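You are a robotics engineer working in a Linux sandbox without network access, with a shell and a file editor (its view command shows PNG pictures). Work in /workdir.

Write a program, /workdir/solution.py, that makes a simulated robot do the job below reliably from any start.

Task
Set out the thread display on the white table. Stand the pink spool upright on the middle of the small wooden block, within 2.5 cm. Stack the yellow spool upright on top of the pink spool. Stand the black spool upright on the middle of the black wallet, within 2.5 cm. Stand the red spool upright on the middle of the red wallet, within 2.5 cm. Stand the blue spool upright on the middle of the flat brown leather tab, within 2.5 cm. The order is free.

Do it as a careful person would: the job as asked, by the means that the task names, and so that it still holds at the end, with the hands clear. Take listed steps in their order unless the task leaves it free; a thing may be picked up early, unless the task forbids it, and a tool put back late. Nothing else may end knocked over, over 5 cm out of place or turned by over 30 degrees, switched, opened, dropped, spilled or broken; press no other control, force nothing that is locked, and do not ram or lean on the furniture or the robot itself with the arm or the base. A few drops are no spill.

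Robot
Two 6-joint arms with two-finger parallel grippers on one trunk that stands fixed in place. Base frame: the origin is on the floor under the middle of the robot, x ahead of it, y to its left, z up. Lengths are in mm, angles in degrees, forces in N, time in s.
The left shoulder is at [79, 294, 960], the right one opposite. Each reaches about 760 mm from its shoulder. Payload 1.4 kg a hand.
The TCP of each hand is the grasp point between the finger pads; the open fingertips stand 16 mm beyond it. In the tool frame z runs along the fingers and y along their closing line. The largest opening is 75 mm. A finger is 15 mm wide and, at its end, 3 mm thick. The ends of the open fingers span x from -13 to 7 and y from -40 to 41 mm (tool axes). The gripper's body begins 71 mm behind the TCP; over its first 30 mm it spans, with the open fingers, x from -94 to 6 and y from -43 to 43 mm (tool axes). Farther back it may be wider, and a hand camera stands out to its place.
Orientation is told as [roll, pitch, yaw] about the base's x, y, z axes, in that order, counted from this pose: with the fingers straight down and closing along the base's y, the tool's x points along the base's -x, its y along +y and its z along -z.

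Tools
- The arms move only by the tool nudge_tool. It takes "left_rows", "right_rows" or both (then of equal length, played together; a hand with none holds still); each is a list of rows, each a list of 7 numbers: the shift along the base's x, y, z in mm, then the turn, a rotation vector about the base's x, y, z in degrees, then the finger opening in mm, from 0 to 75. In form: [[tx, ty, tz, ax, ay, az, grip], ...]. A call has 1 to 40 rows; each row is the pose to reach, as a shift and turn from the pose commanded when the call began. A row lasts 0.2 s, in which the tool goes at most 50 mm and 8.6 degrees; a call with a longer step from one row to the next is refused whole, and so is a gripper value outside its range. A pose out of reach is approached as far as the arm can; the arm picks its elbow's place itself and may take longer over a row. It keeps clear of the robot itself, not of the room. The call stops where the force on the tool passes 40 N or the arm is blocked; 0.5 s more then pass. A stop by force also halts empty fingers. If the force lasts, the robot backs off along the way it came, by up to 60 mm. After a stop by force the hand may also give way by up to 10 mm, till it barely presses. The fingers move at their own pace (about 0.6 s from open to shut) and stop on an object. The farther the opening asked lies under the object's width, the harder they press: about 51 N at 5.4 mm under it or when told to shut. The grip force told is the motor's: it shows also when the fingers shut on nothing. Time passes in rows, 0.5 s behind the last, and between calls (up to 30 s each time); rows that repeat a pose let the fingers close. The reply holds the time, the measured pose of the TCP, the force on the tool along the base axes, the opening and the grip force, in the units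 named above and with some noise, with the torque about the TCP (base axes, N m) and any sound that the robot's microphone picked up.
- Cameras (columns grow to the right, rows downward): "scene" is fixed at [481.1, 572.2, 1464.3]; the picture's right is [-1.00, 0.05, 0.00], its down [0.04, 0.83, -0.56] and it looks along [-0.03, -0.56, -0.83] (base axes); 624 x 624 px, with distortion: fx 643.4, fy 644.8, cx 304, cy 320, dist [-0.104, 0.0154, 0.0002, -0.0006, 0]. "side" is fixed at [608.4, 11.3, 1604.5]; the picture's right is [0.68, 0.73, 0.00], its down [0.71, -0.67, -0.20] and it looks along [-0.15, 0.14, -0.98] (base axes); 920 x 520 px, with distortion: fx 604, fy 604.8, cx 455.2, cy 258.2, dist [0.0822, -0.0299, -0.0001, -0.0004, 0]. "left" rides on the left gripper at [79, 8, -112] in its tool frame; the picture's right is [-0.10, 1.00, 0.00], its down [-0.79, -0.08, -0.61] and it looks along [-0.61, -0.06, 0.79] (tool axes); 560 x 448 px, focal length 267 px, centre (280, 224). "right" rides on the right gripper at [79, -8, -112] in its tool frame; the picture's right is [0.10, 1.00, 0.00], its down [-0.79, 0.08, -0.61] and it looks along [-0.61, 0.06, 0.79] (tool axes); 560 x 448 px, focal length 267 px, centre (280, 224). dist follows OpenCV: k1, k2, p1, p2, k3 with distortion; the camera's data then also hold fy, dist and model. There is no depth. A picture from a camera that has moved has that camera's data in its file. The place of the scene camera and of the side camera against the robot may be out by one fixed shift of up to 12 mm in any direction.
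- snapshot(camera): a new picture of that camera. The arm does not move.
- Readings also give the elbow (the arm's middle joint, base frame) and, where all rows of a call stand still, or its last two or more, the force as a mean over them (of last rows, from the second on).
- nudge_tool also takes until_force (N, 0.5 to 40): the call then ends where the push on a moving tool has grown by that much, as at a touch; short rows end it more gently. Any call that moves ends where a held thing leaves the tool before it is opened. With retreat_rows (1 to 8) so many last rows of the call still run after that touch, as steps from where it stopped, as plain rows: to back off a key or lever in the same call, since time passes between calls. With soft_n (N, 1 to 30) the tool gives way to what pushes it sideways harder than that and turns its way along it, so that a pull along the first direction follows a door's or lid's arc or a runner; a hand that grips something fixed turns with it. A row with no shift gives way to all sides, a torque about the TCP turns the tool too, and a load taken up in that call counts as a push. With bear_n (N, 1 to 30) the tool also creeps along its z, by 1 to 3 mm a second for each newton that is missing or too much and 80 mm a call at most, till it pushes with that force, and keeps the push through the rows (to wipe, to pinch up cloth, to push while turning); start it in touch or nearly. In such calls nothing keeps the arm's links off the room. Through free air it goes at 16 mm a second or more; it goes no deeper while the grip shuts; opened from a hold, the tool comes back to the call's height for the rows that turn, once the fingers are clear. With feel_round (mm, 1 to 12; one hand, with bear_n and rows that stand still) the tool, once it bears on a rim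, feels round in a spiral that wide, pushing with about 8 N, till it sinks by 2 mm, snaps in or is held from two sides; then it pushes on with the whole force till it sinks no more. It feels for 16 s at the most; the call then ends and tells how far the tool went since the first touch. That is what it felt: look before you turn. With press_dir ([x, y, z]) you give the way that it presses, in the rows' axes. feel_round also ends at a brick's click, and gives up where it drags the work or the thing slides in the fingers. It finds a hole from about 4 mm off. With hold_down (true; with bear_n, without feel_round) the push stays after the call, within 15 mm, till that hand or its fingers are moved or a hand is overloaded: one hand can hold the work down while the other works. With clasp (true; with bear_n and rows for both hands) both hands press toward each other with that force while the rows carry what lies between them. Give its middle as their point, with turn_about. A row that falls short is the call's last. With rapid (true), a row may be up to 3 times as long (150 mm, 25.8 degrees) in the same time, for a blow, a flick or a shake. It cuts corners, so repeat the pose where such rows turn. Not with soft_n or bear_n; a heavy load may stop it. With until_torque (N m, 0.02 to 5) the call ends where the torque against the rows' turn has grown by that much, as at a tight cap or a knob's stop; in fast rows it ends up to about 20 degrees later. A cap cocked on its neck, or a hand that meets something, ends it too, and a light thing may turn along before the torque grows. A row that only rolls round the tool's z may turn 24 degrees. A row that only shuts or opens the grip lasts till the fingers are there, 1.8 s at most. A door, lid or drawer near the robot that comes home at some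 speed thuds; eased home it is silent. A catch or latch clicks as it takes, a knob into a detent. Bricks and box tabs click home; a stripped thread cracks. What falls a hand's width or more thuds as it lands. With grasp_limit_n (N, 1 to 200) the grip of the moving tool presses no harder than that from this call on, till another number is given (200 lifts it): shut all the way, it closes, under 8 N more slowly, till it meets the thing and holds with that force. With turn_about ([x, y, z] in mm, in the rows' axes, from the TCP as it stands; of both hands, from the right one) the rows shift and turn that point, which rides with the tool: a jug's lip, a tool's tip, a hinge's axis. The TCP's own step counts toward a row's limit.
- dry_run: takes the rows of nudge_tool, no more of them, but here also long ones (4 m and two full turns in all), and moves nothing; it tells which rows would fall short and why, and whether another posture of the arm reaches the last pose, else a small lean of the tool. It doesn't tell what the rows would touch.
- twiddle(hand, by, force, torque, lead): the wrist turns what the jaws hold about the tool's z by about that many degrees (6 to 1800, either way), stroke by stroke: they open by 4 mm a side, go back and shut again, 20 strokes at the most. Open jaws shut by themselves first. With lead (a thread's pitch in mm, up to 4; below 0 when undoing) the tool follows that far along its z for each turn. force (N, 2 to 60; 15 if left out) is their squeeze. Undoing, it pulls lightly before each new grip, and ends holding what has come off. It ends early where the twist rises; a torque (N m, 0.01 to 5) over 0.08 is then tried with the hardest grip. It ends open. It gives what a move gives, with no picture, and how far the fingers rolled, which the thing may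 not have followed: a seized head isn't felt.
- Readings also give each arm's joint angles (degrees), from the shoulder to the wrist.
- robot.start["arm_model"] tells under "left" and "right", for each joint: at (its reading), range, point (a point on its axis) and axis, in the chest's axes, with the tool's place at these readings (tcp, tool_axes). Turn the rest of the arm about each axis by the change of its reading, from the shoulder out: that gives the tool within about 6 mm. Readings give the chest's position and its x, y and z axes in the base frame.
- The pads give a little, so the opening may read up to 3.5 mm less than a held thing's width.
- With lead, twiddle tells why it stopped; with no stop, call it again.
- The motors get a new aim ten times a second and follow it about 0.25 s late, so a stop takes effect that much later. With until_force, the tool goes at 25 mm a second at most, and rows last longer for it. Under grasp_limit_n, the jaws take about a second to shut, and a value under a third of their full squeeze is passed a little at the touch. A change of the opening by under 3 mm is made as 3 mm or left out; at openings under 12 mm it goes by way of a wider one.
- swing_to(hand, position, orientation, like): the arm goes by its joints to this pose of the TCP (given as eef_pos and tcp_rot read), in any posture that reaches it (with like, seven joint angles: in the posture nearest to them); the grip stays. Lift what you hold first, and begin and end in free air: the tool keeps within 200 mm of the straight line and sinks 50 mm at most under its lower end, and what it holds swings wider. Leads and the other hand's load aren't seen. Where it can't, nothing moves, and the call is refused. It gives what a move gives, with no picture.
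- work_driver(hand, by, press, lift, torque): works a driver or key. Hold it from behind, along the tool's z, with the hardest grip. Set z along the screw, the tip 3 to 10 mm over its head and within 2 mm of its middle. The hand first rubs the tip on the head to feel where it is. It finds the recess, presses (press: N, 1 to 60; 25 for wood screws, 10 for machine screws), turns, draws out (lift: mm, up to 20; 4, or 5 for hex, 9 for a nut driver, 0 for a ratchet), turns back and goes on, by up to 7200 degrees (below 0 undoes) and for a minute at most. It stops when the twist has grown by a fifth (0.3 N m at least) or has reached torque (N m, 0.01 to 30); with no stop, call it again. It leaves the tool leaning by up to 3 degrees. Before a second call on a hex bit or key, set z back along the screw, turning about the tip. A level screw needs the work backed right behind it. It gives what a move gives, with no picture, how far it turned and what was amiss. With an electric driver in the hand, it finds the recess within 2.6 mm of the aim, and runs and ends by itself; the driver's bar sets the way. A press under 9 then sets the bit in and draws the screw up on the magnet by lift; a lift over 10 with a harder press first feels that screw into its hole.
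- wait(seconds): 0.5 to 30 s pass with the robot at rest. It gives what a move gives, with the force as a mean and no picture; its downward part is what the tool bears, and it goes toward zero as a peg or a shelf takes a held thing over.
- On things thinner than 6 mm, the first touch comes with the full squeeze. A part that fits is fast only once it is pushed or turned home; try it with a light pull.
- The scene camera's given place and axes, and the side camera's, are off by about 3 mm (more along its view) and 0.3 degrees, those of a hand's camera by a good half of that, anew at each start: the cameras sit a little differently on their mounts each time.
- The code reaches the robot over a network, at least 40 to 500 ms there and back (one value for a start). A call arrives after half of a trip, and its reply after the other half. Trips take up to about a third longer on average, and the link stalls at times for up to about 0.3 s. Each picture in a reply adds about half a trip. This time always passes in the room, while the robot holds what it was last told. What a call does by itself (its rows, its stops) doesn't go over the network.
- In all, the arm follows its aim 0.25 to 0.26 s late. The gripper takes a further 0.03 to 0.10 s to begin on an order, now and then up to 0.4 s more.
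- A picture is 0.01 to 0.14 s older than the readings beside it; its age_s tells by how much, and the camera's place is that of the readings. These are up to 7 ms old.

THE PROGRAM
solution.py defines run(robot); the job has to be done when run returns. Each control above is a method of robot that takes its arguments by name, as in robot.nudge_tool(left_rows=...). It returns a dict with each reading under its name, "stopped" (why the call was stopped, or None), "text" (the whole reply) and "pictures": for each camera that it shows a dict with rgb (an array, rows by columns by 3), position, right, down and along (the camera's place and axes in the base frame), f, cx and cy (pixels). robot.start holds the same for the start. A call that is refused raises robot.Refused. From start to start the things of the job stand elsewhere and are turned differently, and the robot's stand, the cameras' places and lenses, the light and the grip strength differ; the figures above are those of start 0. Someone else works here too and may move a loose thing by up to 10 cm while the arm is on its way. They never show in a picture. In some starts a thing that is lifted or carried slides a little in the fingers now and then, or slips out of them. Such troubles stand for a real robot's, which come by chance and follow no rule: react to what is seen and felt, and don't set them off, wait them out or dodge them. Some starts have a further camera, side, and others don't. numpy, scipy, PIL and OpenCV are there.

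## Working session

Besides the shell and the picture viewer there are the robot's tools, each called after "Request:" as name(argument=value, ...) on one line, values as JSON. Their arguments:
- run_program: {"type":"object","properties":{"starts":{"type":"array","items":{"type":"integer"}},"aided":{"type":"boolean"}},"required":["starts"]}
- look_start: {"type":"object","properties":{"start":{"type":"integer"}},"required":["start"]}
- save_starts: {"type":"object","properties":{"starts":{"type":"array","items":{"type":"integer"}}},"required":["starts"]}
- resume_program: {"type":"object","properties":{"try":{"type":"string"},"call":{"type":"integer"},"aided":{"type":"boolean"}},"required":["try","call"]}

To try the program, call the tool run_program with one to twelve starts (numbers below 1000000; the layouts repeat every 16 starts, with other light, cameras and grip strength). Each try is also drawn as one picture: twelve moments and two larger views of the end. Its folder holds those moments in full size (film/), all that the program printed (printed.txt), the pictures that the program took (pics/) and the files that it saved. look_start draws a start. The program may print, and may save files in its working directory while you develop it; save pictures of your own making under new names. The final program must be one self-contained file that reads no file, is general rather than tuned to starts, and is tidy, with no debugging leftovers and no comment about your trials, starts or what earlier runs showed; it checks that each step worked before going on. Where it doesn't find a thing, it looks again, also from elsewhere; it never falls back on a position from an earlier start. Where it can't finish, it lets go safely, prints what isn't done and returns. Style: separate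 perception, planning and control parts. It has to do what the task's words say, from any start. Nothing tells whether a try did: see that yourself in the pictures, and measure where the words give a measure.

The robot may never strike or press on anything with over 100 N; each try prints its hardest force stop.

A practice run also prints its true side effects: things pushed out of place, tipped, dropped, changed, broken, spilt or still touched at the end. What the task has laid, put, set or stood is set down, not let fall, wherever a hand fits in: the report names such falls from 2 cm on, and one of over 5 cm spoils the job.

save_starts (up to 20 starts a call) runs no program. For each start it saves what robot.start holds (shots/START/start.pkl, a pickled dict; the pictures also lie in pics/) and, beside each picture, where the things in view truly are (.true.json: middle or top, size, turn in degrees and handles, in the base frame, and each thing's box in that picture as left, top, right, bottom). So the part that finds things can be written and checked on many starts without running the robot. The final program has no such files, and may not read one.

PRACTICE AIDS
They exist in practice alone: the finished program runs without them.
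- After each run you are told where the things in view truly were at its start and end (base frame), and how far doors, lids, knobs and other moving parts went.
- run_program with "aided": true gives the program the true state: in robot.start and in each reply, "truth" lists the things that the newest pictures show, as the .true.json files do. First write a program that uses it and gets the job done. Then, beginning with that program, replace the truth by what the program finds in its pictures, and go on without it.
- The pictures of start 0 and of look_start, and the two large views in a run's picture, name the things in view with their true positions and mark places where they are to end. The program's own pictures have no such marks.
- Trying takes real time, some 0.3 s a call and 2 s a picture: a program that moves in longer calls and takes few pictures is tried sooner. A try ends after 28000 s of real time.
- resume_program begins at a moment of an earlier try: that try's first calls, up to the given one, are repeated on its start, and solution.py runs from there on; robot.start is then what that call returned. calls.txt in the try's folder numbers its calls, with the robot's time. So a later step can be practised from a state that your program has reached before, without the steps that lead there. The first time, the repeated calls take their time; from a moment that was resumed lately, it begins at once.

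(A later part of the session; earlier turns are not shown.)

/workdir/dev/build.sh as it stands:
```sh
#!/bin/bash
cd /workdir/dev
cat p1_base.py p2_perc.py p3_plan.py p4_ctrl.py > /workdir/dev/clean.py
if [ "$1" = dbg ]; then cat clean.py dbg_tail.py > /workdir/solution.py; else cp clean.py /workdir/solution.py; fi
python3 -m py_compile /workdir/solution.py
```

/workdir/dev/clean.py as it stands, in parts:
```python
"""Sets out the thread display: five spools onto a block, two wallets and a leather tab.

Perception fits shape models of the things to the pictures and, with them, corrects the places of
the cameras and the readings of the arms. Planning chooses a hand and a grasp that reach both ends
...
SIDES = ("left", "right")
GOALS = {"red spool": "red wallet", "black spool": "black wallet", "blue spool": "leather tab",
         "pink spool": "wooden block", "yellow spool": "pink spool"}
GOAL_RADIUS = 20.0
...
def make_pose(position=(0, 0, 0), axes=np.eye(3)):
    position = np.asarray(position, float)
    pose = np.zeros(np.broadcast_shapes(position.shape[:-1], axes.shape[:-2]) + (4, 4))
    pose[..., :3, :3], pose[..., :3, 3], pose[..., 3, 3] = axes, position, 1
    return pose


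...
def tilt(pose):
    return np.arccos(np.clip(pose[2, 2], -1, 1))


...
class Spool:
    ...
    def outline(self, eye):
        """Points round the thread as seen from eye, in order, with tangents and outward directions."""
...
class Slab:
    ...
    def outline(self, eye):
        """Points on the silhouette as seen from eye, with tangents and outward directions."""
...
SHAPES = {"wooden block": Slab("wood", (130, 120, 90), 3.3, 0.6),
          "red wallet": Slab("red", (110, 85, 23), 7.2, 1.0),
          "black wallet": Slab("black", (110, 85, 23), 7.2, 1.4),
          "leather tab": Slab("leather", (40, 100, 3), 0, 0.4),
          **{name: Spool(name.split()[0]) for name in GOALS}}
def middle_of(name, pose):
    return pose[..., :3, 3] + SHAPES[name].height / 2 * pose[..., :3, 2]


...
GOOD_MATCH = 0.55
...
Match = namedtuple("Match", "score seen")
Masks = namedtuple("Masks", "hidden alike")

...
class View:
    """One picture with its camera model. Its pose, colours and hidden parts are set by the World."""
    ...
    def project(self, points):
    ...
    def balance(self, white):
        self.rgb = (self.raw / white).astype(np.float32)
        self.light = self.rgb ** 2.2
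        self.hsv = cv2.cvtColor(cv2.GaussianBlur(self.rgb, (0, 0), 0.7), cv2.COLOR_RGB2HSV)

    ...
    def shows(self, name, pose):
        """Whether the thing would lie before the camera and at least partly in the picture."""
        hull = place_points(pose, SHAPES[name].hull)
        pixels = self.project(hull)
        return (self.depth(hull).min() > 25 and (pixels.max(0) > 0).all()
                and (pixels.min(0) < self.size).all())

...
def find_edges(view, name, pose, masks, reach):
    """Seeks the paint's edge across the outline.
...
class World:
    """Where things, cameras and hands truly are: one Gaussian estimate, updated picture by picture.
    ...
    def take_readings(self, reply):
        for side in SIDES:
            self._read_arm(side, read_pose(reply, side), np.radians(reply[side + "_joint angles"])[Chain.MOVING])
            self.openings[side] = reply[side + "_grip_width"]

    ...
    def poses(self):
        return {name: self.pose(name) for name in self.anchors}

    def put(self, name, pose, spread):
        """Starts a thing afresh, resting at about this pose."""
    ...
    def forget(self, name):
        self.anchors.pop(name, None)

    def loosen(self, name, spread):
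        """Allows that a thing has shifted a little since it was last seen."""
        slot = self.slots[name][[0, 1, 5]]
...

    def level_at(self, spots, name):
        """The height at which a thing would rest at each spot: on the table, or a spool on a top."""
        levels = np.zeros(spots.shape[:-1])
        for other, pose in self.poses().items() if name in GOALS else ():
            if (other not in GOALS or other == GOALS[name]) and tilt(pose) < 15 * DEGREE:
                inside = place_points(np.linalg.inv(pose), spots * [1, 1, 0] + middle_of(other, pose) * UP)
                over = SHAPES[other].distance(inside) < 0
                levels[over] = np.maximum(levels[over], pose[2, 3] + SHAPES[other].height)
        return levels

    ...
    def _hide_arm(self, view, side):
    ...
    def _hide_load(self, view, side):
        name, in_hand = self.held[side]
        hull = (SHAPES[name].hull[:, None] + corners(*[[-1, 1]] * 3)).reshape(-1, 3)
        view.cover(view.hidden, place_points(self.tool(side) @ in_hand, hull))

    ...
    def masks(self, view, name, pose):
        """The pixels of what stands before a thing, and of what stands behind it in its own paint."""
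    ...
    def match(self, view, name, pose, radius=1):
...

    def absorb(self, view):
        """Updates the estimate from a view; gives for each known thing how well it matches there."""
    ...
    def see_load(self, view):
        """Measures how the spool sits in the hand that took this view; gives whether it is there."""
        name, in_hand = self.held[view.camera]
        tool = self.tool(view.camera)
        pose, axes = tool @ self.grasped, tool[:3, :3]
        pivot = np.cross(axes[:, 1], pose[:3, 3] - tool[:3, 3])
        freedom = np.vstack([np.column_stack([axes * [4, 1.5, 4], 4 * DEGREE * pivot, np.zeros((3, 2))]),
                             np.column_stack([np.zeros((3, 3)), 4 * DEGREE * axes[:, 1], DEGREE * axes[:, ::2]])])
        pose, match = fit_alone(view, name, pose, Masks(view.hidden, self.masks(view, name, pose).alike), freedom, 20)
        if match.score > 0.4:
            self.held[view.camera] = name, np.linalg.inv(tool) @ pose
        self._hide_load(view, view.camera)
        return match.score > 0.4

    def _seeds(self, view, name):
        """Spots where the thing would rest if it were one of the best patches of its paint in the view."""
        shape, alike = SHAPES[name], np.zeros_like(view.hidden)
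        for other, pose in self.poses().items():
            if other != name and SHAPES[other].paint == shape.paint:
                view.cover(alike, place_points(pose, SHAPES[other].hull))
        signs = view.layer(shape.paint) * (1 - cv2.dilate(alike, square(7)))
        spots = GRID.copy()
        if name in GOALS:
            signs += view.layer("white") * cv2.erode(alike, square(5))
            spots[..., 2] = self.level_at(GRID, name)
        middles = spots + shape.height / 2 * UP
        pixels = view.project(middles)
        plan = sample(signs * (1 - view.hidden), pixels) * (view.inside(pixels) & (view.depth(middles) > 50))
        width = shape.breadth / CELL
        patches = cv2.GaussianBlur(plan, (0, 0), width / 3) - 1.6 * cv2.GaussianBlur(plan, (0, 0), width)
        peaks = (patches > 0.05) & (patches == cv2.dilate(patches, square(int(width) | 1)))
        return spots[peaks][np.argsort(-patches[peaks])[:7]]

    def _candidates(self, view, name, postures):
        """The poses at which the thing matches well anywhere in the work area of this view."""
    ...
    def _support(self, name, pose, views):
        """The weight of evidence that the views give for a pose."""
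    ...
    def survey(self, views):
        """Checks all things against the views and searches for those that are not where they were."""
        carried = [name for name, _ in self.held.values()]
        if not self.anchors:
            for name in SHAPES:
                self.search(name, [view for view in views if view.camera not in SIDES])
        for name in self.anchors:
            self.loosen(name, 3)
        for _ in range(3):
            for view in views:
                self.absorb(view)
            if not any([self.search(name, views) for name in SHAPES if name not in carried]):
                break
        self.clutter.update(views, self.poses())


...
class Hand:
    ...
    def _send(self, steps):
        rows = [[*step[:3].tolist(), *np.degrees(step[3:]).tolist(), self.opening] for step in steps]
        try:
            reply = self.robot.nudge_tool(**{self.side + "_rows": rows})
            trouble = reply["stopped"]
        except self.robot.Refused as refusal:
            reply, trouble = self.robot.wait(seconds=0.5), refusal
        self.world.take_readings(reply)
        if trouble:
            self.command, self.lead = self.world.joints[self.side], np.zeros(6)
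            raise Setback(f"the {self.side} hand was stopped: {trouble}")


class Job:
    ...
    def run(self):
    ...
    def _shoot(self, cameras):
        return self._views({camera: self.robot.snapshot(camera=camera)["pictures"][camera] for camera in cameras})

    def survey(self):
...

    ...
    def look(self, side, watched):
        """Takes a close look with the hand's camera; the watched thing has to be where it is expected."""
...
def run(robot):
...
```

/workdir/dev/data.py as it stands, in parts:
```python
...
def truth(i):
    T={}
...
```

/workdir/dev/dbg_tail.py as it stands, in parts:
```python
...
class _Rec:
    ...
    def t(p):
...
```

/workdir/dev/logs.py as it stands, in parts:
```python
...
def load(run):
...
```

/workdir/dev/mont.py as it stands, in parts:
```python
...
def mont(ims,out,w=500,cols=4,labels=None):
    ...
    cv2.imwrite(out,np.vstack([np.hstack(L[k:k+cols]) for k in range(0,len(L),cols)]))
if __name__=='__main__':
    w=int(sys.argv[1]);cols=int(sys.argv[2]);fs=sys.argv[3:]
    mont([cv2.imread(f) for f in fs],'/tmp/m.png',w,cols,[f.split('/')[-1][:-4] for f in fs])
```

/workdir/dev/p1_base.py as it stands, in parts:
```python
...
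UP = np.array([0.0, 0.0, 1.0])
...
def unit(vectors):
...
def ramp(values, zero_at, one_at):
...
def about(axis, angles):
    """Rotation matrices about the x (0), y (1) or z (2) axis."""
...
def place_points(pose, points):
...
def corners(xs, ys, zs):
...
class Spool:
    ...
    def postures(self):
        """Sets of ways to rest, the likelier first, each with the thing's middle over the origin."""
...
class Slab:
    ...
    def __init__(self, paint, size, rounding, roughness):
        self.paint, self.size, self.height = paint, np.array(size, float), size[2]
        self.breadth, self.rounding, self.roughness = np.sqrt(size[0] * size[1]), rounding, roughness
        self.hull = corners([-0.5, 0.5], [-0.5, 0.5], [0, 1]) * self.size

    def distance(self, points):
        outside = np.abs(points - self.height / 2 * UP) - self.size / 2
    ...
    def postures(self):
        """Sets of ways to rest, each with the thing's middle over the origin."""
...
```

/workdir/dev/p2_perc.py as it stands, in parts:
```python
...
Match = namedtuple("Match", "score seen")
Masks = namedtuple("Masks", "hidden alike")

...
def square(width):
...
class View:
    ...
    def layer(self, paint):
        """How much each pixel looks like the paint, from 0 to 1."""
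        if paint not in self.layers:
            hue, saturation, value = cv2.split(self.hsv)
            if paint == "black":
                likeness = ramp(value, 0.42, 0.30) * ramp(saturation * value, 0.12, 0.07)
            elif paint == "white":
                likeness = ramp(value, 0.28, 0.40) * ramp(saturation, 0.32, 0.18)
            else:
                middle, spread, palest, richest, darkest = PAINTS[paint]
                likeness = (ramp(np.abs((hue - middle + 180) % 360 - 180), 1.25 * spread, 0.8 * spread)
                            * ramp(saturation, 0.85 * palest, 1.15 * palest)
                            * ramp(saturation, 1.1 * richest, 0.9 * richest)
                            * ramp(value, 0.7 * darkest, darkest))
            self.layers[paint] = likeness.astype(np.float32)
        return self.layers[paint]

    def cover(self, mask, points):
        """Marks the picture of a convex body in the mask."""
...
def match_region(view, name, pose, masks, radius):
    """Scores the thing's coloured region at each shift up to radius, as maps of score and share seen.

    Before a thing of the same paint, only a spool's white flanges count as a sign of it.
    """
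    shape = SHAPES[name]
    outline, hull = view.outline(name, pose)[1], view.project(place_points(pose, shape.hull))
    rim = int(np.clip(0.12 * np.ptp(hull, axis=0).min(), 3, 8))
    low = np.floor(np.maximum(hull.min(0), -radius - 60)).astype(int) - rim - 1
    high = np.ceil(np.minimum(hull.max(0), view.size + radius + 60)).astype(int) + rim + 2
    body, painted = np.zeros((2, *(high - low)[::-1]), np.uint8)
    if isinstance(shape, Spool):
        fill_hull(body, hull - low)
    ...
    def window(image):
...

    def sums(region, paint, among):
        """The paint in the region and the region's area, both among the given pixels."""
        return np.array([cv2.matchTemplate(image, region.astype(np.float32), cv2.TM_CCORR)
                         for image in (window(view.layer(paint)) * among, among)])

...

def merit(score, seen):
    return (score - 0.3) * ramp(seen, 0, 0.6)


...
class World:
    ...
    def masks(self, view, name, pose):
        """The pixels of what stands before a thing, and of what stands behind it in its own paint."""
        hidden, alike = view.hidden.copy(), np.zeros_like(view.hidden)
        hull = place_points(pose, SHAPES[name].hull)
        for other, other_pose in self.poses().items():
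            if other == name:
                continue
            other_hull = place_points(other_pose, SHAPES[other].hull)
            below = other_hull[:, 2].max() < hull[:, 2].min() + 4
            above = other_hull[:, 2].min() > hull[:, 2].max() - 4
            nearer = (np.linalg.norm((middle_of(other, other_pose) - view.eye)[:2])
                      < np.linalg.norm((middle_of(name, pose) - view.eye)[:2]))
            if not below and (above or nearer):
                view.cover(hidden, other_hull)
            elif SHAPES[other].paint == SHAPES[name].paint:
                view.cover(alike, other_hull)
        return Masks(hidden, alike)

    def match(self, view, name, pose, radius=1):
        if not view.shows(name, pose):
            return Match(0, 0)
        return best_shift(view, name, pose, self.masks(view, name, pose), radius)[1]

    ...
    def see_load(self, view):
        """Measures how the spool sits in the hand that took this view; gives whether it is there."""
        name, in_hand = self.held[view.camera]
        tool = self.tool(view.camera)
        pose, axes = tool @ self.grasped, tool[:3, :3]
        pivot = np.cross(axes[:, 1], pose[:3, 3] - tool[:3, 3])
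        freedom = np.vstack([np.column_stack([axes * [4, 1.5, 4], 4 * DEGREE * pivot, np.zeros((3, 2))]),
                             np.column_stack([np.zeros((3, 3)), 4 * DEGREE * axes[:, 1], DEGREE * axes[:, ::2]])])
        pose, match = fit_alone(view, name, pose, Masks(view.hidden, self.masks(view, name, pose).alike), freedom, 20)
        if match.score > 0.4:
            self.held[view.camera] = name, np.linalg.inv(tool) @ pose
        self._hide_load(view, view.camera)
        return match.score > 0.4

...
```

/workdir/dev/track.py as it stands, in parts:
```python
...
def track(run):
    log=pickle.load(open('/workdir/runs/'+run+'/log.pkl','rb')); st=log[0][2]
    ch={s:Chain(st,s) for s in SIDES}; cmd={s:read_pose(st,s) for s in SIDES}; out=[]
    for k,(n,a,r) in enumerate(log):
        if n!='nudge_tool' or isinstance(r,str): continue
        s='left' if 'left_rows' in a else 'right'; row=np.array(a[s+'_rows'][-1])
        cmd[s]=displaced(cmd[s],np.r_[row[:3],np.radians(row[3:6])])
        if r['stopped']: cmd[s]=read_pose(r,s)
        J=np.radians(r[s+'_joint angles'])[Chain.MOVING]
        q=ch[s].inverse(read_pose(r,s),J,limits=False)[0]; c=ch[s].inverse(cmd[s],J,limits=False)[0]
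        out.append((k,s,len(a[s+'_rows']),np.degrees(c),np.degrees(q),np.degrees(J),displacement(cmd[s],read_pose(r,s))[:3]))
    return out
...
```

```bash
cd /workdir/dev && cat > passive.py <<'E'
"""passive.py RUN... : feeds a logged run to the current World and compares with the truth. DRAW=call,call V=1"""
import sys,os,time,numpy as np,cv2,logs,data
from mont import mont
exec(open(os.environ.get('SRC','/workdir/dev/clean.py')).read())
np.set_printoptions(suppress=True,precision=1,linewidth=220)
NAME={'block':'wooden block','tab':'leather tab',**{c:c+' spool' for c in ['blue','yellow','pink','red','black']}}
ab=lambda k:k[:3]+k.split()[1][0]
def draw(w,v,z=2):
    im=cv2.resize(np.clip(v.raw[...,::-1],0,255).astype(np.uint8),None,fx=z,fy=z,interpolation=cv2.INTER_CUBIC)
    cs,_=cv2.findContours(cv2.resize(v.hidden,None,fx=z,fy=z,interpolation=0),cv2.RETR_LIST,1);cv2.drawContours(im,cs,-1,(255,120,0),1)
    items=list(w.poses().items())+[(l[0],w.tool(s)@l[1]) for s,l in w.held.items() if s==v.camera]
    for n,p in items:
        if not v.shows(n,p): continue
        keep=v.hidden
        if n not in w.anchors: v.hidden=np.zeros_like(keep);w._hide_arm(v,v.camera)
        mk=w.masks(v,n,p); v.hidden=keep
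        for q in v.outline(n,p)[1]:
            if np.abs(q).max()<3000: cv2.circle(im,tuple(np.round((q+.5)*z-.5).astype(int)),1,(0,255,0),-1)
        pts,nor,miss,_=find_edges(v,n,p,mk,5)
        for q in v.project(pts)+nor*miss[:,None]: cv2.circle(im,tuple(np.round((q+.5)*z-.5).astype(int)),1,(255,0,255),-1)
    return im
class Truth:
    def __init__(s,start): s.T={NAME.get(k,k):v for k,v in data.truth(start%16).items()}
    def update(s,things):
        from scipy.optimize import linear_sum_assignment as lsa
        for kind in ('spool','wallet','block','tab'):
            L=[t for t in things if kind in t['name'] and 'centre' in t]; N=[n for n in s.T if kind in n]
            if L:
                C=np.array([[np.linalg.norm(np.subtract(t['centre'],s.T[n]['centre']))**.5 for n in N] for t in L])
                for i,j in zip(*lsa(C)): s.T[N[j]]=L[i]
    def __getitem__(s,n): return np.array(s.T[n]['centre'])-[0,0,650]
def replay(run,hook=None,want=(),verbose=0,stop=10**9):
    log=logs.load(run); w=World(log[0][2]); tr=Truth(int(run.split('start')[1])); tr.update(log[0][2].get('truth',[])); ims={}; out=[]
    order=[*w.fixed_cameras,*SIDES]; w.survey([w.view(c,log[0][2]['pictures'][c]) for c in order]); pend=None; last=None
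    for k,(n,a,r) in enumerate(log):
        if k==0 or isinstance(r,str): continue
        if k>stop or (want and k>max(want)+3): break
        tr.update(r.get('truth',[]))
        if n!='snapshot':
            s='left' if 'left_rows' in a else 'right'; g=a[s+'_rows'][-1][6] if n=='nudge_tool' else None
            w.take_readings(r); holding=abs(w.openings[s]-28)<5
            if g is not None and g<25 and s not in w.held and holding:
                w.grasp(s,min((x for x in w.anchors if x in GOALS),key=lambda x:np.linalg.norm(middle_of(x,w.pose(x))-w.tool(s)[:3,3])))
            elif s in w.held and not holding:
                last=w.held[s][0]
                if g and g>30: w.release(s); out.append((k,'release',last,tr[last]-tr[GOALS[last]]))
                else: del w.held[s]
            continue
        c=a['camera']; pic=r['pictures'][c]
        if c=='scene': pend={}
        if pend is not None:
            pend[c]=(k,pic)
            if c!='right': continue
            views=[w.view(x,p) for x,(_,p) in pend.items()]; t=time.time(); w.survey(views)
            err={x:middle_of(x,w.pose(x))-tr[x] for x in w.anchors}; m=np.median(list(err.values()),0)
            bad={ab(x):(e-m).round() for x,e in err.items() if np.linalg.norm(e-m)>7}; miss=[ab(x) for x in SHAPES if x not in w.anchors and x not in [l[0] for l in w.held.values()]]
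            if bad or miss or verbose: print(run,k,'survey %.1fs'%(time.time()-t),'missing',miss,'off',bad)
            for v,(kk,_) in zip(views,pend.values()):
                if kk in want: ims[kk]=draw(w,v)
            if hook: hook(k,w,views,tr)
            pend=None; continue
        v=w.view(c,pic); held=w.held[c][0] if c in w.held else None
        near=min((x for x in w.anchors if x in GOALS),key=lambda x:np.linalg.norm((w.pose(x)[:2,3]-w.tool(c)[:2,3])),default=None)
        watched=(GOALS[held] if GOALS[held] in w.anchors else None) if held else near
        if watched and np.linalg.norm(w.pose(watched)[:2,3]-w.tool(c)[:2,3])>60: watched=None
        m=w.look(v,watched)
        if k in want: ims[k]=draw(w,v)
        if hook: hook(k,w,[v],tr)
        if watched and m[watched].score<GOOD_MATCH and (m[watched].seen>.15 or verbose): print(run,k,'doubt',ab(watched),np.array(m[watched])*100)
        if held and watched:
            p=w.tool(c)@w.held[c][1]; e=middle_of(held,p)-middle_of(watched,w.pose(watched))-(tr[held]-tr[watched]); h=tr[held][2]-28-tr[watched][2]-SHAPES[watched].height/2
            out.append((k,'place',held,e,h,np.degrees(tilt(p)),tr.T[held].get('tilt',0)))
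            if verbose: print(k,ab(held),'err',e,'height %.0f tilt %.1f true %.0f'%out[-1][4:],'match %.2f/%.2f'%m[watched])
    if ims: mont(list(ims.values()),'/tmp/m.png',int(os.environ.get('W',800)),int(os.environ.get('C',2)),[str(k) for k in ims])
    return out
def one(run):
    return replay(run,want=[int(x) for x in os.environ.get('DRAW','').split(',') if x],verbose=int(os.environ.get('V',0)),stop=int(os.environ.get('STOP',10**9)))
if __name__=='__main__':
    from multiprocessing import Pool
    cv2.setNumThreads(1)
    with Pool(2) as p: R=p.map(one,sys.argv[1:],1)
    for name in GOALS:
        rows=[]
        for out in R:
            for i,o in enumerate(out):
                if o[1]=='release' and o[2]==name and i and out[i-1][1]=='place': rows.append([*out[i-1][3],*out[i-1][4:]])
        if rows: print(ab(name),'last look: err xyz, height, tilt, true tilt:',' | '.join(' '.join('%.0f'%x for x in r) for r in rows),' mean',np.mean(rows,0))
E
python3 - <<'E'
def sub(f,a,b):
    s=open(f).read(); assert s.count(a)==1,(f,a,s.count(a)); open(f,'w').write(s.replace(a,b))
sub('/workdir/dev/p2_perc.py','''    def level_at(self''','''    def grasp(self, side, name):
        """Notes that the fingers have closed on the spool, which brings it midway between them."""
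        in_hand = np.linalg.inv(self.tool(side)) @ self.pose(name)
        in_hand[1, 3] = 0
        self.held[side] = Load(name, in_hand, in_hand)
        self.forget(name)

    def release(self, side):
        name, in_hand, _ = self.held.pop(side)
        foot = (self.tool(side) @ in_hand)[:3, 3]
        self.put(name, make_pose([*foot[:2], self.level_at(foot[None], name)[0]]), 3)

    def level_at(self''')
sub('/workdir/dev/p2_perc.py','''Masks = namedtuple''','''Load = namedtuple("Load", "name in_hand as_grasped")
Masks = namedtuple''')
sub('/workdir/dev/p2_perc.py','''        name, in_hand = self.held[side]
        hull''','''        name, in_hand, _ = self.held[side]
        hull''')
sub('/workdir/dev/p2_perc.py','''        name, in_hand = self.held[view.camera]
        tool = self.tool(view.camera)
        pose, axes = tool @ self.grasped,''','''        name, _, as_grasped = self.held[view.camera]
        tool = self.tool(view.camera)
        pose, axes = tool @ as_grasped,''')
sub('/workdir/dev/p2_perc.py','''= name, np.linalg.inv(tool) @ pose''','''= Load(name, np.linalg.inv(tool) @ pose, as_grasped)''')
sub('/workdir/dev/p2_perc.py','''    def _seeds(self''','''    def look(self, view, watched):
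        if view.camera in self.held:
            self.see_load(view)
        if watched:
            self.loosen(watched, 3)
        return self.absorb(view)

    def _seeds(self''')
sub('/workdir/dev/p2_perc.py','''        carried = [name for name, _ in self.held.values()]
''','''        carried = [load.name for load in self.held.values()]
        for view in views:
            if view.camera in self.held:
                self.see_load(view)
''')
E
./build.sh dbg; export OMP_NUM_THREADS=1; time V=1 python3 passive.py 007_start7 | cut -c1-160
```

```text
007_start7 6 survey 1.1s missing [] off {}
19 reds err [-6.7  0.2  2.5] height 40 tilt 1.4 true 1 match 0.91/0.59
25 reds err [-3.3 -0.6  2.6] height 10 tilt 0.8 true 3 match 0.90/0.80
29 reds err [-2.9  0.   2.6] height 6 tilt 0.3 true 2 match 0.92/0.84
31 reds err [-2.9 -0.1  2.5] height 6 tilt 1.3 true 1 match 0.91/0.82
007_start7 40 survey 1.8s missing [] off {}
53 blas err [-6.   0.9  2. ] height 44 tilt 1.0 true 1 match 0.94/0.50
57 blas err [-3.2  1.2  1.6] height 4 tilt 1.1 true 2 match 0.86/0.83
61 blas err [-2.3  1.1  1.6] height 4 tilt 0.6 true 3 match 0.87/0.85
63 blas err [-0.3  1.2  1.4] height 0 tilt 1.8 true 2 match 0.91/0.86
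007_start7 72 survey 3.7s missing [] off {}
90 blus err [-0.6  2.3  0.9] height 44 tilt 2.6 true 1 match 0.96/0.80
93 blus err [-0.   0.5  0.8] height 6 tilt 0.8 true 2 match 0.95/0.79
98 blus err [-0.6  1.3  0.8] height 6 tilt 1.3 true 1 match 0.94/0.76
100 blus err [-0.8  1.3  1. ] height 6 tilt 0.8 true 1 match 0.94/0.83
007_start7 109 survey 3.8s missing [] off {}
127 pins err [-4.9 -0.5  2.5] height 42 tilt 2.3 true 1 match 0.87/0.64
130 pins err [-6.1 -0.5  3.8] height 3 tilt 0.6 true 2 match 0.79/0.71
132 pins err [-7.4  0.7  3.5] height 3 tilt 0.6 true 3 match 0.78/0.71
134 pins err [-6.2 -0.1  2.9] height 1 tilt 0.1 true 2 match 0.80/0.70
007_start7 143 survey 4.7s missing [] off {}
155 yels err [-1.6  0.8 -0.1] height 42 tilt 2.9 true 1 match 0.98/0.76
159 yels err [-1.6  0.5 -0.5] height 7 tilt 0.2 true 2 match 0.98/1.00
162 yels err [-2.7  0.9  0.1] height 7 tilt 0.3 true 2 match 0.98/1.00
164 yels err [-1.9  0.3 -0.4] height 6 tilt 0.9 true 1 match 0.98/1.00
007_start7 173 survey 5.5s missing [] off {}
reds last look: err xyz, height, tilt, true tilt: -3 -0 3 6 1 1  mean [-2.9 -0.1  2.5  5.5  1.3  1. ]
blas last look: err xyz, height, tilt, true tilt: -0 1 1 0 2 2  mean [-0.3  1.2  1.4  0.5  1.8  2. ]
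blus last look: err xyz, height, tilt, true tilt: -1 1 1 6 1 1  mean [-0.8  1.3  1.   6.5  0.8  1. ]
pins last look: err xyz, height, tilt, true tilt: -6 -0 3 1 0 2  mean [-6.2 -0.1  2.9  1.   0.1  2. ]
yels last look: err xyz, height, tilt, true tilt: -2 0 -0 6 1 1  mean [-1.9  0.3 -0.4  6.   0.9  1. ]
real	0m37.135s
user	0m36.658s
sys	0m0.406s
```

```bash
cd /workdir/dev && export OMP_NUM_THREADS=1; W=1000 DRAW=25,130 python3 passive.py 007_start7 | cut -c1-160
```

```text
reds last look: err xyz, height, tilt, true tilt: -3 -0 3 6 1 1  mean [-2.9 -0.1  2.5  5.5  1.3  1. ]
blas last look: err xyz, height, tilt, true tilt: -0 1 1 0 2 2  mean [-0.3  1.2  1.4  0.5  1.8  2. ]
blus last look: err xyz, height, tilt, true tilt: -1 1 1 6 1 1  mean [-0.8  1.3  1.   6.5  0.8  1. ]
```

View /tmp/m.png

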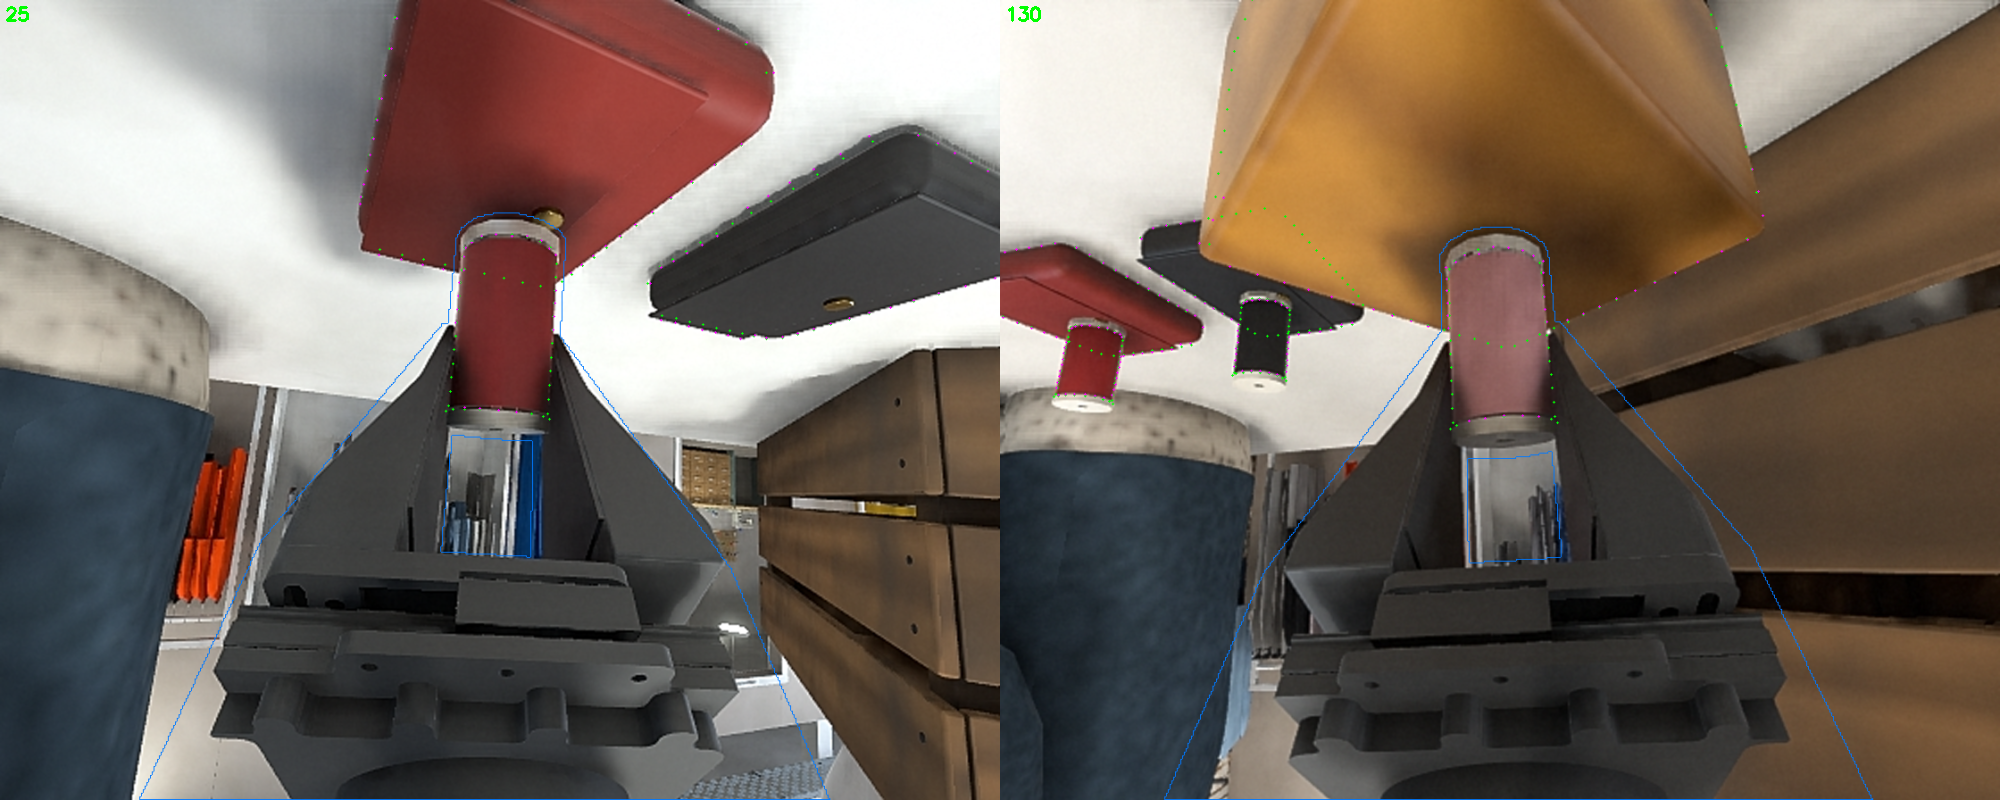

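```bash
cd /workdir/dev && export OMP_NUM_THREADS=1; time python3 passive.py 007_start{3,4,5,6,7,8} | cut -c1-200
```

```text
007_start4 37 survey 2.7s missing ['reds'] off {}
007_start4 43 survey 2.2s missing ['reds'] off {}
007_start4 49 survey 2.1s missing ['reds'] off {}
007_start4 55 survey 2.6s missing ['reds'] off {}
007_start4 94 survey 4.9s missing ['reds', 'blas'] off {}
007_start4 100 survey 3.6s missing ['reds', 'blas'] off {}
007_start4 106 survey 3.6s missing ['reds', 'blas'] off {}
007_start4 112 survey 4.0s missing ['reds', 'blas'] off {}
007_start4 140 survey 4.4s missing ['reds', 'blas'] off {}
007_start4 146 survey 4.6s missing ['reds', 'blas'] off {}
007_start4 152 survey 4.9s missing ['reds', 'blas'] off {}
007_start4 158 survey 5.1s missing ['reds', 'blas'] off {}
007_start4 193 survey 7.3s missing ['reds', 'blas'] off {}
007_start4 199 survey 5.4s missing ['reds', 'blas'] off {}
007_start4 205 survey 5.3s missing ['reds', 'blas'] off {}
007_start4 211 survey 6.8s missing ['reds', 'blas'] off {}
007_start4 237 survey 6.5s missing ['reds', 'blas'] off {}
007_start4 243 survey 4.6s missing ['reds', 'blas'] off {}
007_start4 249 survey 4.7s missing ['reds', 'blas'] off {}
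007_start4 255 survey 7.7s missing ['reds', 'blas'] off {}
007_start6 8 doubt reds [  0. 100.]
007_start6 41 survey 4.9s missing ['blas'] off {}
007_start6 47 survey 4.3s missing ['blas'] off {}
007_start6 53 survey 4.2s missing ['blas'] off {}
007_start6 59 survey 9.3s missing [] off {'blas': array([  96., -421.,  -36.])}
007_start6 88 survey 5.1s missing ['blas'] off {}
007_start6 94 survey 3.7s missing ['blas'] off {}
007_start6 100 survey 3.8s missing ['blas'] off {}
007_start6 106 survey 4.0s missing ['blas'] off {}
007_start6 132 survey 4.1s missing ['blas'] off {}
007_start6 138 survey 3.6s missing ['blas'] off {}
007_start6 144 survey 5.3s missing ['blas'] off {}
007_start6 150 survey 5.6s missing ['blas'] off {}
007_start6 181 survey 5.0s missing ['reds', 'blas'] off {}
007_start6 187 survey 3.8s missing ['reds', 'blas'] off {}
007_start6 193 survey 4.6s missing ['reds', 'blas'] off {}
007_start6 199 survey 5.2s missing ['reds', 'blas'] off {}
007_start6 234 survey 5.6s missing ['reds', 'blas'] off {}
007_start6 240 survey 4.0s missing ['reds', 'blas'] off {}
007_start6 246 survey 5.8s missing ['reds', 'blas', 'yels'] off {}
007_start6 252 survey 6.0s missing ['reds', 'blas', 'pins', 'yels'] off {}
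007_start8 6 survey 2.2s missing ['reds'] off {}
007_start8 24 survey 2.1s missing ['reds'] off {}
007_start8 62 survey 3.8s missing ['reds'] off {}
007_start8 80 survey 4.1s missing ['reds'] off {}
007_start8 97 doubt leat [-12.7  79.5]
007_start8 102 survey 17.4s missing ['reds'] off {'pins': array([ 122., -179.,    0.])}
007_start3 42 survey 2.6s missing ['reds'] off {}
007_start3 48 survey 2.0s missing ['reds'] off {}
007_start3 54 survey 2.0s missing ['reds'] off {}
007_start3 60 survey 2.5s missing ['reds'] off {}
007_start3 97 survey 5.8s missing ['reds'] off {}
007_start3 103 survey 5.2s missing ['reds', 'blas'] off {}
007_start3 109 survey 4.9s missing ['reds', 'blas'] off {}
007_start3 115 survey 11.1s missing ['reds'] off {}
007_start3 149 survey 4.8s missing ['reds'] off {}
007_start3 155 survey 4.6s missing ['reds'] off {}
007_start3 161 survey 4.4s missing ['reds'] off {}
007_start3 167 survey 5.0s missing ['reds'] off {}
007_start3 202 survey 7.7s missing ['reds', 'pins'] off {}
007_start3 208 survey 11.8s missing ['reds'] off {}
007_start3 214 survey 7.3s missing ['reds'] off {}
007_start3 220 survey 8.0s missing ['reds', 'pins'] off {}
007_start5 38 survey 2.8s missing ['reds'] off {}
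007_start5 44 survey 2.8s missing ['reds'] off {}
007_start5 50 survey 2.1s missing ['reds'] off {}
007_start5 56 survey 2.1s missing ['reds'] off {}
007_start5 82 survey 4.8s missing ['reds', 'blas'] off {}
007_start5 88 survey 6.2s missing ['reds', 'blas'] off {}
007_start5 94 survey 5.3s missing ['reds', 'blas'] off {}
007_start5 100 survey 5.4s missing ['reds', 'blas'] off {}
007_start5 126 survey 4.1s missing ['reds', 'blas'] off {}
007_start5 132 survey 5.3s missing ['reds', 'blas'] off {}
007_start5 138 survey 4.9s missing ['reds', 'blas'] off {}
007_start5 144 survey 5.0s missing ['reds', 'blas'] off {}
007_start5 178 survey 4.3s missing ['reds', 'blas'] off {}
007_start5 184 survey 4.4s missing ['reds', 'blas'] off {}
007_start5 190 survey 4.3s missing ['reds', 'blas'] off {}
007_start5 196 survey 4.1s missing ['reds', 'blas'] off {}
007_start5 237 survey 5.1s missing ['reds', 'blas'] off {}
007_start5 243 survey 3.6s missing ['reds', 'blas'] off {}
007_start5 249 survey 5.1s missing ['reds', 'blas'] off {}
007_start5 255 survey 5.0s missing ['reds', 'blas'] off {}
reds last look: err xyz, height, tilt, true tilt: -1 0 1 0 0 1 | -1 2 1 0 0 0 | -2 1 2 6 0 1 | 0 2 0 0 1 2 | -3 -0 3 6 1 1 | -2 1 1 10 2 1  mean [-1.4  1.   1.4  4.   0.9  1. ]
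blas last look: err xyz, height, tilt, true tilt: -1 1 1 4 1 2 | 0 4 0 14 1 1 | -1 1 3 2 1 3 | 6 -0 -0 0 2 4 | -0 1 1 0 2 2 | 1 0 1 6 1 2  mean [0.8 1.3 1.  4.3 1.2 2.3]
blus last look: err xyz, height, tilt, true tilt: 0 0 1 8 1 2 | -0 1 1 0 0 1 | -1 2 1 0 2 0 | -0 1 1 0 2 1 | -1 1 1 6 1 1 | -0 -0 0 0 1 1  mean [-0.5  1.   0.9  2.8  1.2  1. ]
pins last look: err xyz, height, tilt, true tilt: -7 -1 4 0 2 2 | -3 1 2 0 0 2 | -6 0 3 1 0 4 | -6 1 3 0 2 0 | -6 -0 3 1 0 2 | -5 0 3 0 3 1  mean [-5.3  0.2  3.1  0.3  1.2  1.8]
yels last look: err xyz, height, tilt, true tilt: -1 1 -0 1 0 1 | -1 -1 -1 3 1 1 | -1 0 -1 3 1 1 | -2 0 -0 6 1 1 | -2 -0 0 0 1 1  mean [-1.4  0.  -0.5  2.6  0.7  1. ]
real	6m11.760s
user	10m26.097s
sys	0m1.166s
```

```bash
cd /workdir/dev && python3 - <<'E'
def sub(f,a,b):
    s=open(f).read(); assert s.count(a)==1,(f,a,s.count(a)); open(f,'w').write(s.replace(a,b))
P='/workdir/dev/p2_perc.py'
sub(P,'''Masks = namedtuple("Masks", "hidden alike")''','''Masks = namedtuple("Masks", "hidden backdrop alike")''')
sub(P,'''                likeness = ramp(value, 0.28, 0.40) * ramp(saturation, 0.32, 0.18)
''','''                paleness = self.rgb.min(2) + 0.05
                ridges = paleness / cv2.morphologyEx(cv2.blur(paleness, (2, 2)), cv2.MORPH_OPEN, square(7))
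                likeness = np.maximum(ramp(value, 0.28, 0.40) * ramp(saturation, 0.32, 0.18), ramp(ridges, 1.25, 1.6))
''')
sub(P,'''    Before a thing of the same paint, only a spool's white flanges count as a sign of it.
''','''    Paint is no sign before a thing of the same paint; white flanges are one before any painted thing.
''')
a=open(P).read(); i=a.index("    def sums(region, paint, among):"); j=a.index("def merit(")
a=a[:i]+'''    def sums(region, layer, among):
        """The layer's sum over the region and the region's area, both among the given pixels."""
        return np.array([cv2.matchTemplate(image, region.astype(np.float32), cv2.TM_CCORR)
                         for image in (layer * among, among)])

    def share(found, region, if_unseen):
        doubt = 2 + 0.02 * region.sum()
        return (found[0] + doubt * if_unseen) / (found[1] + doubt)

    visible, paint = window(1 - masks.hidden), window(view.layer(shape.paint))
    plain = visible * (1 - cv2.dilate(window(masks.alike), square(5)))
    signs, strays, whole = sums(painted, paint, plain), sums(around, paint, plain), 1
    if isinstance(shape, Spool):
        white = window(view.layer("white"))
        near_white, backed = cv2.dilate(white, square(3)), visible * cv2.erode(window(masks.backdrop), square(7))
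        clearness = ramp(np.linalg.norm(np.cross(pose[:3, 2], unit(view.eye - pose[:3, 3]))), 0.25, 0.45)
        whole = ((0.3 + 0.7 * ramp(share(sums(flanges, white, visible), flanges, 0.6), 0.1, 0.6))
                 * (1 - clearness * ramp(share(sums(painted, paint, visible), painted, 0.6), 0.6, 0.2)))
        signs, strays = clearness * signs, clearness * strays
        if backed.any():
            signs, strays = signs + 3 * sums(flanges, near_white, backed), strays + sums(around, white, backed)
    score = share(signs, painted, 0.5) - 0.8 * share(strays, around, 0.2)
    return score * whole, np.clip(signs[1] / max(painted.sum(), 90), 0, 1)


'''+a[j:]
open(P,'w').write(a)
sub(P,'''        """The pixels of what stands before a thing, and of what stands behind it in its own paint."""
        hidden, alike = view.hidden.copy(), np.zeros_like(view.hidden)
''','''        """The pixels of what hides a thing, of the slabs behind it, and of what has its paint there."""
        hidden, (backdrop, alike) = view.hidden.copy(), np.zeros((2, *view.hidden.shape), np.uint8)
''')
sub(P,'''            elif SHAPES[other].paint == SHAPES[name].paint:
                view.cover(alike, other_hull)
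        return Masks(hidden, alike)''','''                continue
            if other not in GOALS:
                view.cover(backdrop, place_points(other_pose, SHAPES[other].core))
            if SHAPES[other].paint == SHAPES[name].paint:
                view.cover(alike, other_hull)
        return Masks(hidden, backdrop, alike)''')
sub(P,'''Masks(view.hidden, self.masks(view, name, pose).alike)''','''self.masks(view, name, pose)''')
sub('/workdir/dev/p1_base.py','''[0, 1]) * self.size
''','''[0, 1]) * self.size
        self.core = corners(*[[-0.5, 0.5]] * 3) * (self.size - 0.8 * rounding) + self.height / 2 * UP
''')
E
./build.sh dbg
cat > mkbench.py <<'E'
"""stores surveys with all things at their true places"""
from passive import *
import pickle,copy
def make(run):
    got=[]; seen=set()
    def hook(k,w,views,tr):
        if len(views)<2: return
        held=[l[0] for l in w.held.values()]
        off=np.median([middle_of(x,w.pose(x))-tr[x] for x in w.anchors],0)*[1,1,0]; fix=False
        for n in SHAPES:
            if n in held: continue
            if n not in w.anchors or np.linalg.norm(middle_of(n,w.pose(n))-off-tr[n])>8:
                t=tr.T[n]
                if n in GOALS and t['tilt']>45:
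                    w.put(n,make_pose(tr[n]+off-15*UP,about(2,np.radians(t['yaw'])))@SHAPES[n].postures()[1][0],2)
                else: w.put(n,make_pose(tr[n]+off-SHAPES[n].height/2*UP,about(2,np.radians(t['yaw']))),2)
                fix=True
        if fix:
            for v in views: w.absorb(v)
        key=(tuple(np.round(np.concatenate([tr[n] for n in SHAPES])/10)),tuple(np.round(w.tool('left')[:3,3]/60)))
        if key in seen or (sum(s[0]==key[0] for s in seen)>=2): return
        seen.add(key); vs=[]
        for v in views:
            d=dict(v.__dict__); d.update(raw=v.raw.astype(np.uint8),rgb=None,light=None,hsv=None,layers={}); vs.append(d)
        st={a:copy.deepcopy(b) for a,b in w.__dict__.items() if a not in('chains','clutter','held')}
        pickle.dump((run,k,st,{s:tuple(l) for s,l in w.held.items()},vs),open(f'/tmp/bench/{run}_{k:03d}.pkl','wb'))
    replay(run,hook)
if __name__=='__main__':
    from multiprocessing import Pool
    os.makedirs('/tmp/bench',exist_ok=True); cv2.setNumThreads(1)
    with Pool(2) as p: p.map(make,sys.argv[1:],1)
E
export OMP_NUM_THREADS=1; time python3 mkbench.py 007_start{0,3,4,5,6,7,8} 2>&1 | cut -c1-160 | tail -40; ls /tmp/bench | wc -l
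```

```text
007_start0 177 doubt reds [  7.1 100. ]
007_start0 183 doubt reds [  3.3 100. ]
007_start0 189 doubt reds [  2.7 100. ]
007_start0 193 doubt reds [  2.5 100. ]
007_start0 211 doubt reds [  2.9 100. ]
007_start0 217 doubt reds [  3.8 100. ]
007_start0 223 doubt reds [  4.9 100. ]
007_start0 229 doubt reds [ 10.6 100. ]
007_start0 247 doubt reds [  8.4 100. ]
007_start0 253 doubt reds [  4.2 100. ]
007_start0 259 doubt reds [  4.6 100. ]
007_start0 275 doubt reds [  7.6 100. ]
007_start0 281 doubt reds [ 13.1 100. ]
007_start0 285 doubt reds [  4.8 100. ]
007_start0 299 doubt reds [  6. 100.]
007_start0 305 doubt reds [  1.9 100. ]
007_start0 310 doubt reds [  8.9 100. ]
007_start0 316 doubt reds [  4.3 100. ]
007_start0 334 doubt reds [ 16.4 100. ]
007_start0 340 doubt reds [ 14.9 100. ]
007_start0 346 doubt reds [ 11.4 100. ]
007_start0 352 doubt reds [  3. 100.]
007_start0 367 doubt reds [  5.7 100. ]
007_start0 373 doubt reds [  2.1 100. ]
007_start0 376 doubt reds [  4.8 100. ]
007_start0 380 doubt reds [  1.4 100. ]
007_start5 249 survey 3.2s missing ['pins'] off {}
007_start5 255 survey 3.2s missing ['pins'] off {}
007_start8 6 survey 2.4s missing ['reds'] off {}
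007_start8 24 survey 2.9s missing ['reds'] off {}
007_start8 62 survey 2.3s missing ['reds'] off {}
007_start8 80 survey 2.3s missing ['reds'] off {}
007_start8 97 doubt leat [-11.1  78.7]
007_start8 102 survey 7.4s missing ['reds'] off {'pins': array([ 122., -179.,    0.])}
007_start8 190 survey 3.3s missing ['pins'] off {}
007_start3 202 survey 12.9s missing [] off {'pins': array([ 116., -291.,  -67.])}
007_start6 8 doubt reds [  0. 100.]
007_start6 234 survey 6.3s missing [] off {'pins': array([ 112., -292.,  -67.])}
007_start6 246 survey 4.3s missing ['pins', 'yels'] off {}
007_start6 252 survey 3.6s missing ['pins'] off {}
60
real	4m37.283s
user	8m17.612s
sys	0m1.252s
```

```bash
cd /workdir/dev && cat > bench.py <<'E'
from passive import *
import pickle,glob
def get(f):
    run,k,st,held,vs=pickle.load(open(f,'rb')); w=World.__new__(World); w.__dict__.update(st); w.held={s:Load(*l) for s,l in held.items()}; views=[]
    for d in vs:
        v=View.__new__(View); v.__dict__.update(d); v.raw=v.raw.astype(np.float32); v.balance(w.whites[v.camera]); views.append(v)
    return w,views
def test(f):
    w,views=get(f); out=[]
    if os.environ.get('DROP'): views=[v for v in views if v.camera!='side']
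    for n in [x for x in w.anchors if x in GOALS]:
        true=w.pose(n); s=w._support(n,true,views); per=' '.join('%3d/%2d'%tuple(99*np.array(w.match(v,n,true,3))) for v in views)
        keep=w.anchors.pop(n); good,bad=[-1],[(-1,None,0)]
        for i,post in enumerate(SHAPES[n].postures()):
            for p in [p for v in views for p in w._candidates(v,n,post)]:
                x=w._support(n,p,views); d=middle_of(n,p)-middle_of(n,true)
                if np.linalg.norm(d)<12 and abs(tilt(p)-tilt(true))<.5: good.append(x)
                else: bad.append((x,middle_of(n,p).round(),i))
        w.anchors[n]=keep; b=max(bad,key=lambda x:x[0]); out.append((f[11:-4],ab(n),s,max(good),b[0],b[1],b[2],per,middle_of(n,true).round()))
    return out
if __name__=='__main__':
    from multiprocessing import Pool
    cv2.setNumThreads(1); fs=sorted(sum([glob.glob('/tmp/bench/'+a+'.pkl') for a in sys.argv[1:]],[]))[::int(os.environ.get('STEP',1))]
    with Pool(2) as p: R=sum(p.map(test,fs,1),[])
    for r in R:
        if r[2]<.3 or r[3]<.3 or r[4]>.25 or os.environ.get('V'): print('%s %s true %.2f found %.2f false %.2f %s %d | %s at %s'%r)
    for n in map(ab,GOALS):
        A=np.array([r[2:5] for r in R if r[1]==n]); print(n,'true q',np.percentile(A[:,0],[0,10,50]).round(2).tolist(),'found',np.percentile(A[:,1],[0,10,50]).round(2).tolist(),'false',np.percentile(A[:,2],[50,90,100]).round(2).tolist())
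E
export OMP_NUM_THREADS=1; time STEP=2 python3 bench.py '*' | cut -c5-170
```

```text
start0_006 blas true 0.27 found 0.29 false -0.17 [643. 344.  15.] 1 |  77/99  33/ 0  74/99  48/ 0 at [578. 114.  28.]
start4_193 pins true 0.28 found 0.31 false -0.20 [670. -66.  51.] 0 |  72/99  95/99  72/49  33/ 0 at [563. 217. 119.]
start4_237 pins true 0.30 found 0.27 false -0.16 [669. -64.  51.] 0 |  58/99  79/99  76/47  33/ 0 at [562. 218. 119.]
start5_243 pins true 0.11 found 0.16 false 0.03 [653. -46.  51.] 0 |  57/99  43/99  67/99  69/99 at [555. 222. 118.]
start6_240 pins true 0.42 found 0.54 false 0.28 [673. -81.  51.] 0 |  63/99  50/99  66/99  85/99 at [560. 215. 119.]
start7_173 yels true 0.31 found 0.30 false 0.13 [562. 302. 118.] 0 |  88/99  91/99  38/ 0  33/ 0 at [561. 224. 176.]
start8_012 yels true 0.14 found 0.18 false -0.76 [410. -38.  15.] 1 |  67/99  36/ 0  83/99  41/77 at [412. -42.  28.]
start8_012 reds true 0.20 found 0.20 false -0.63 [ 523. -105.   15.] 1 |  52/74  31/60  91/99  82/99 at [ 531. -114.   28.]
start8_068 yels true 0.16 found 0.21 false -0.83 [411. -39.  15.] 1 |  69/99  36/ 0  84/99  54/74 at [413. -43.  28.]
start8_068 blus true 0.24 found 0.34 false -0.25 [ 922. -369.   28.] 0 |  69/99  72/99  96/99  18/23 at [ 415. -131.   28.]
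start8_068 reds true 0.28 found 0.30 false -0.66 [ 524. -106.   15.] 1 |  59/76  27/62  91/99  85/99 at [ 532. -115.   28.]
start8_118 reds true 0.24 found 0.23 false -0.65 [ 524. -118.   15.] 1 |  26/75  31/62  90/69  89/99 at [ 532. -114.   28.]
start8_190 pins true 0.09 found 0.08 false 0.00 [ 704. -176.   28.] 0 |  42/99  92/99  91/99  33/ 0 at [552. 165. 119.]
 true q [0.2, 0.37, 1.08] found [0.2, 0.37, 1.12] false [-0.46, -0.07, 0.04]
 true q [0.27, 0.66, 0.83] found [0.29, 0.71, 0.84] false [-0.11, 0.08, 0.21]
 true q [0.24, 0.61, 1.06] found [0.3, 0.58, 1.08] false [-0.25, -0.09, 0.0]
 true q [0.09, 0.3, 0.92] found [0.08, 0.31, 0.98] false [-0.08, 0.06, 0.28]
 true q [0.14, 0.35, 0.74] found [0.18, 0.31, 0.75] false [-0.5, -0.25, 0.13]
real	2m5.187s
user	4m4.548s
sys	0m0.483s
```

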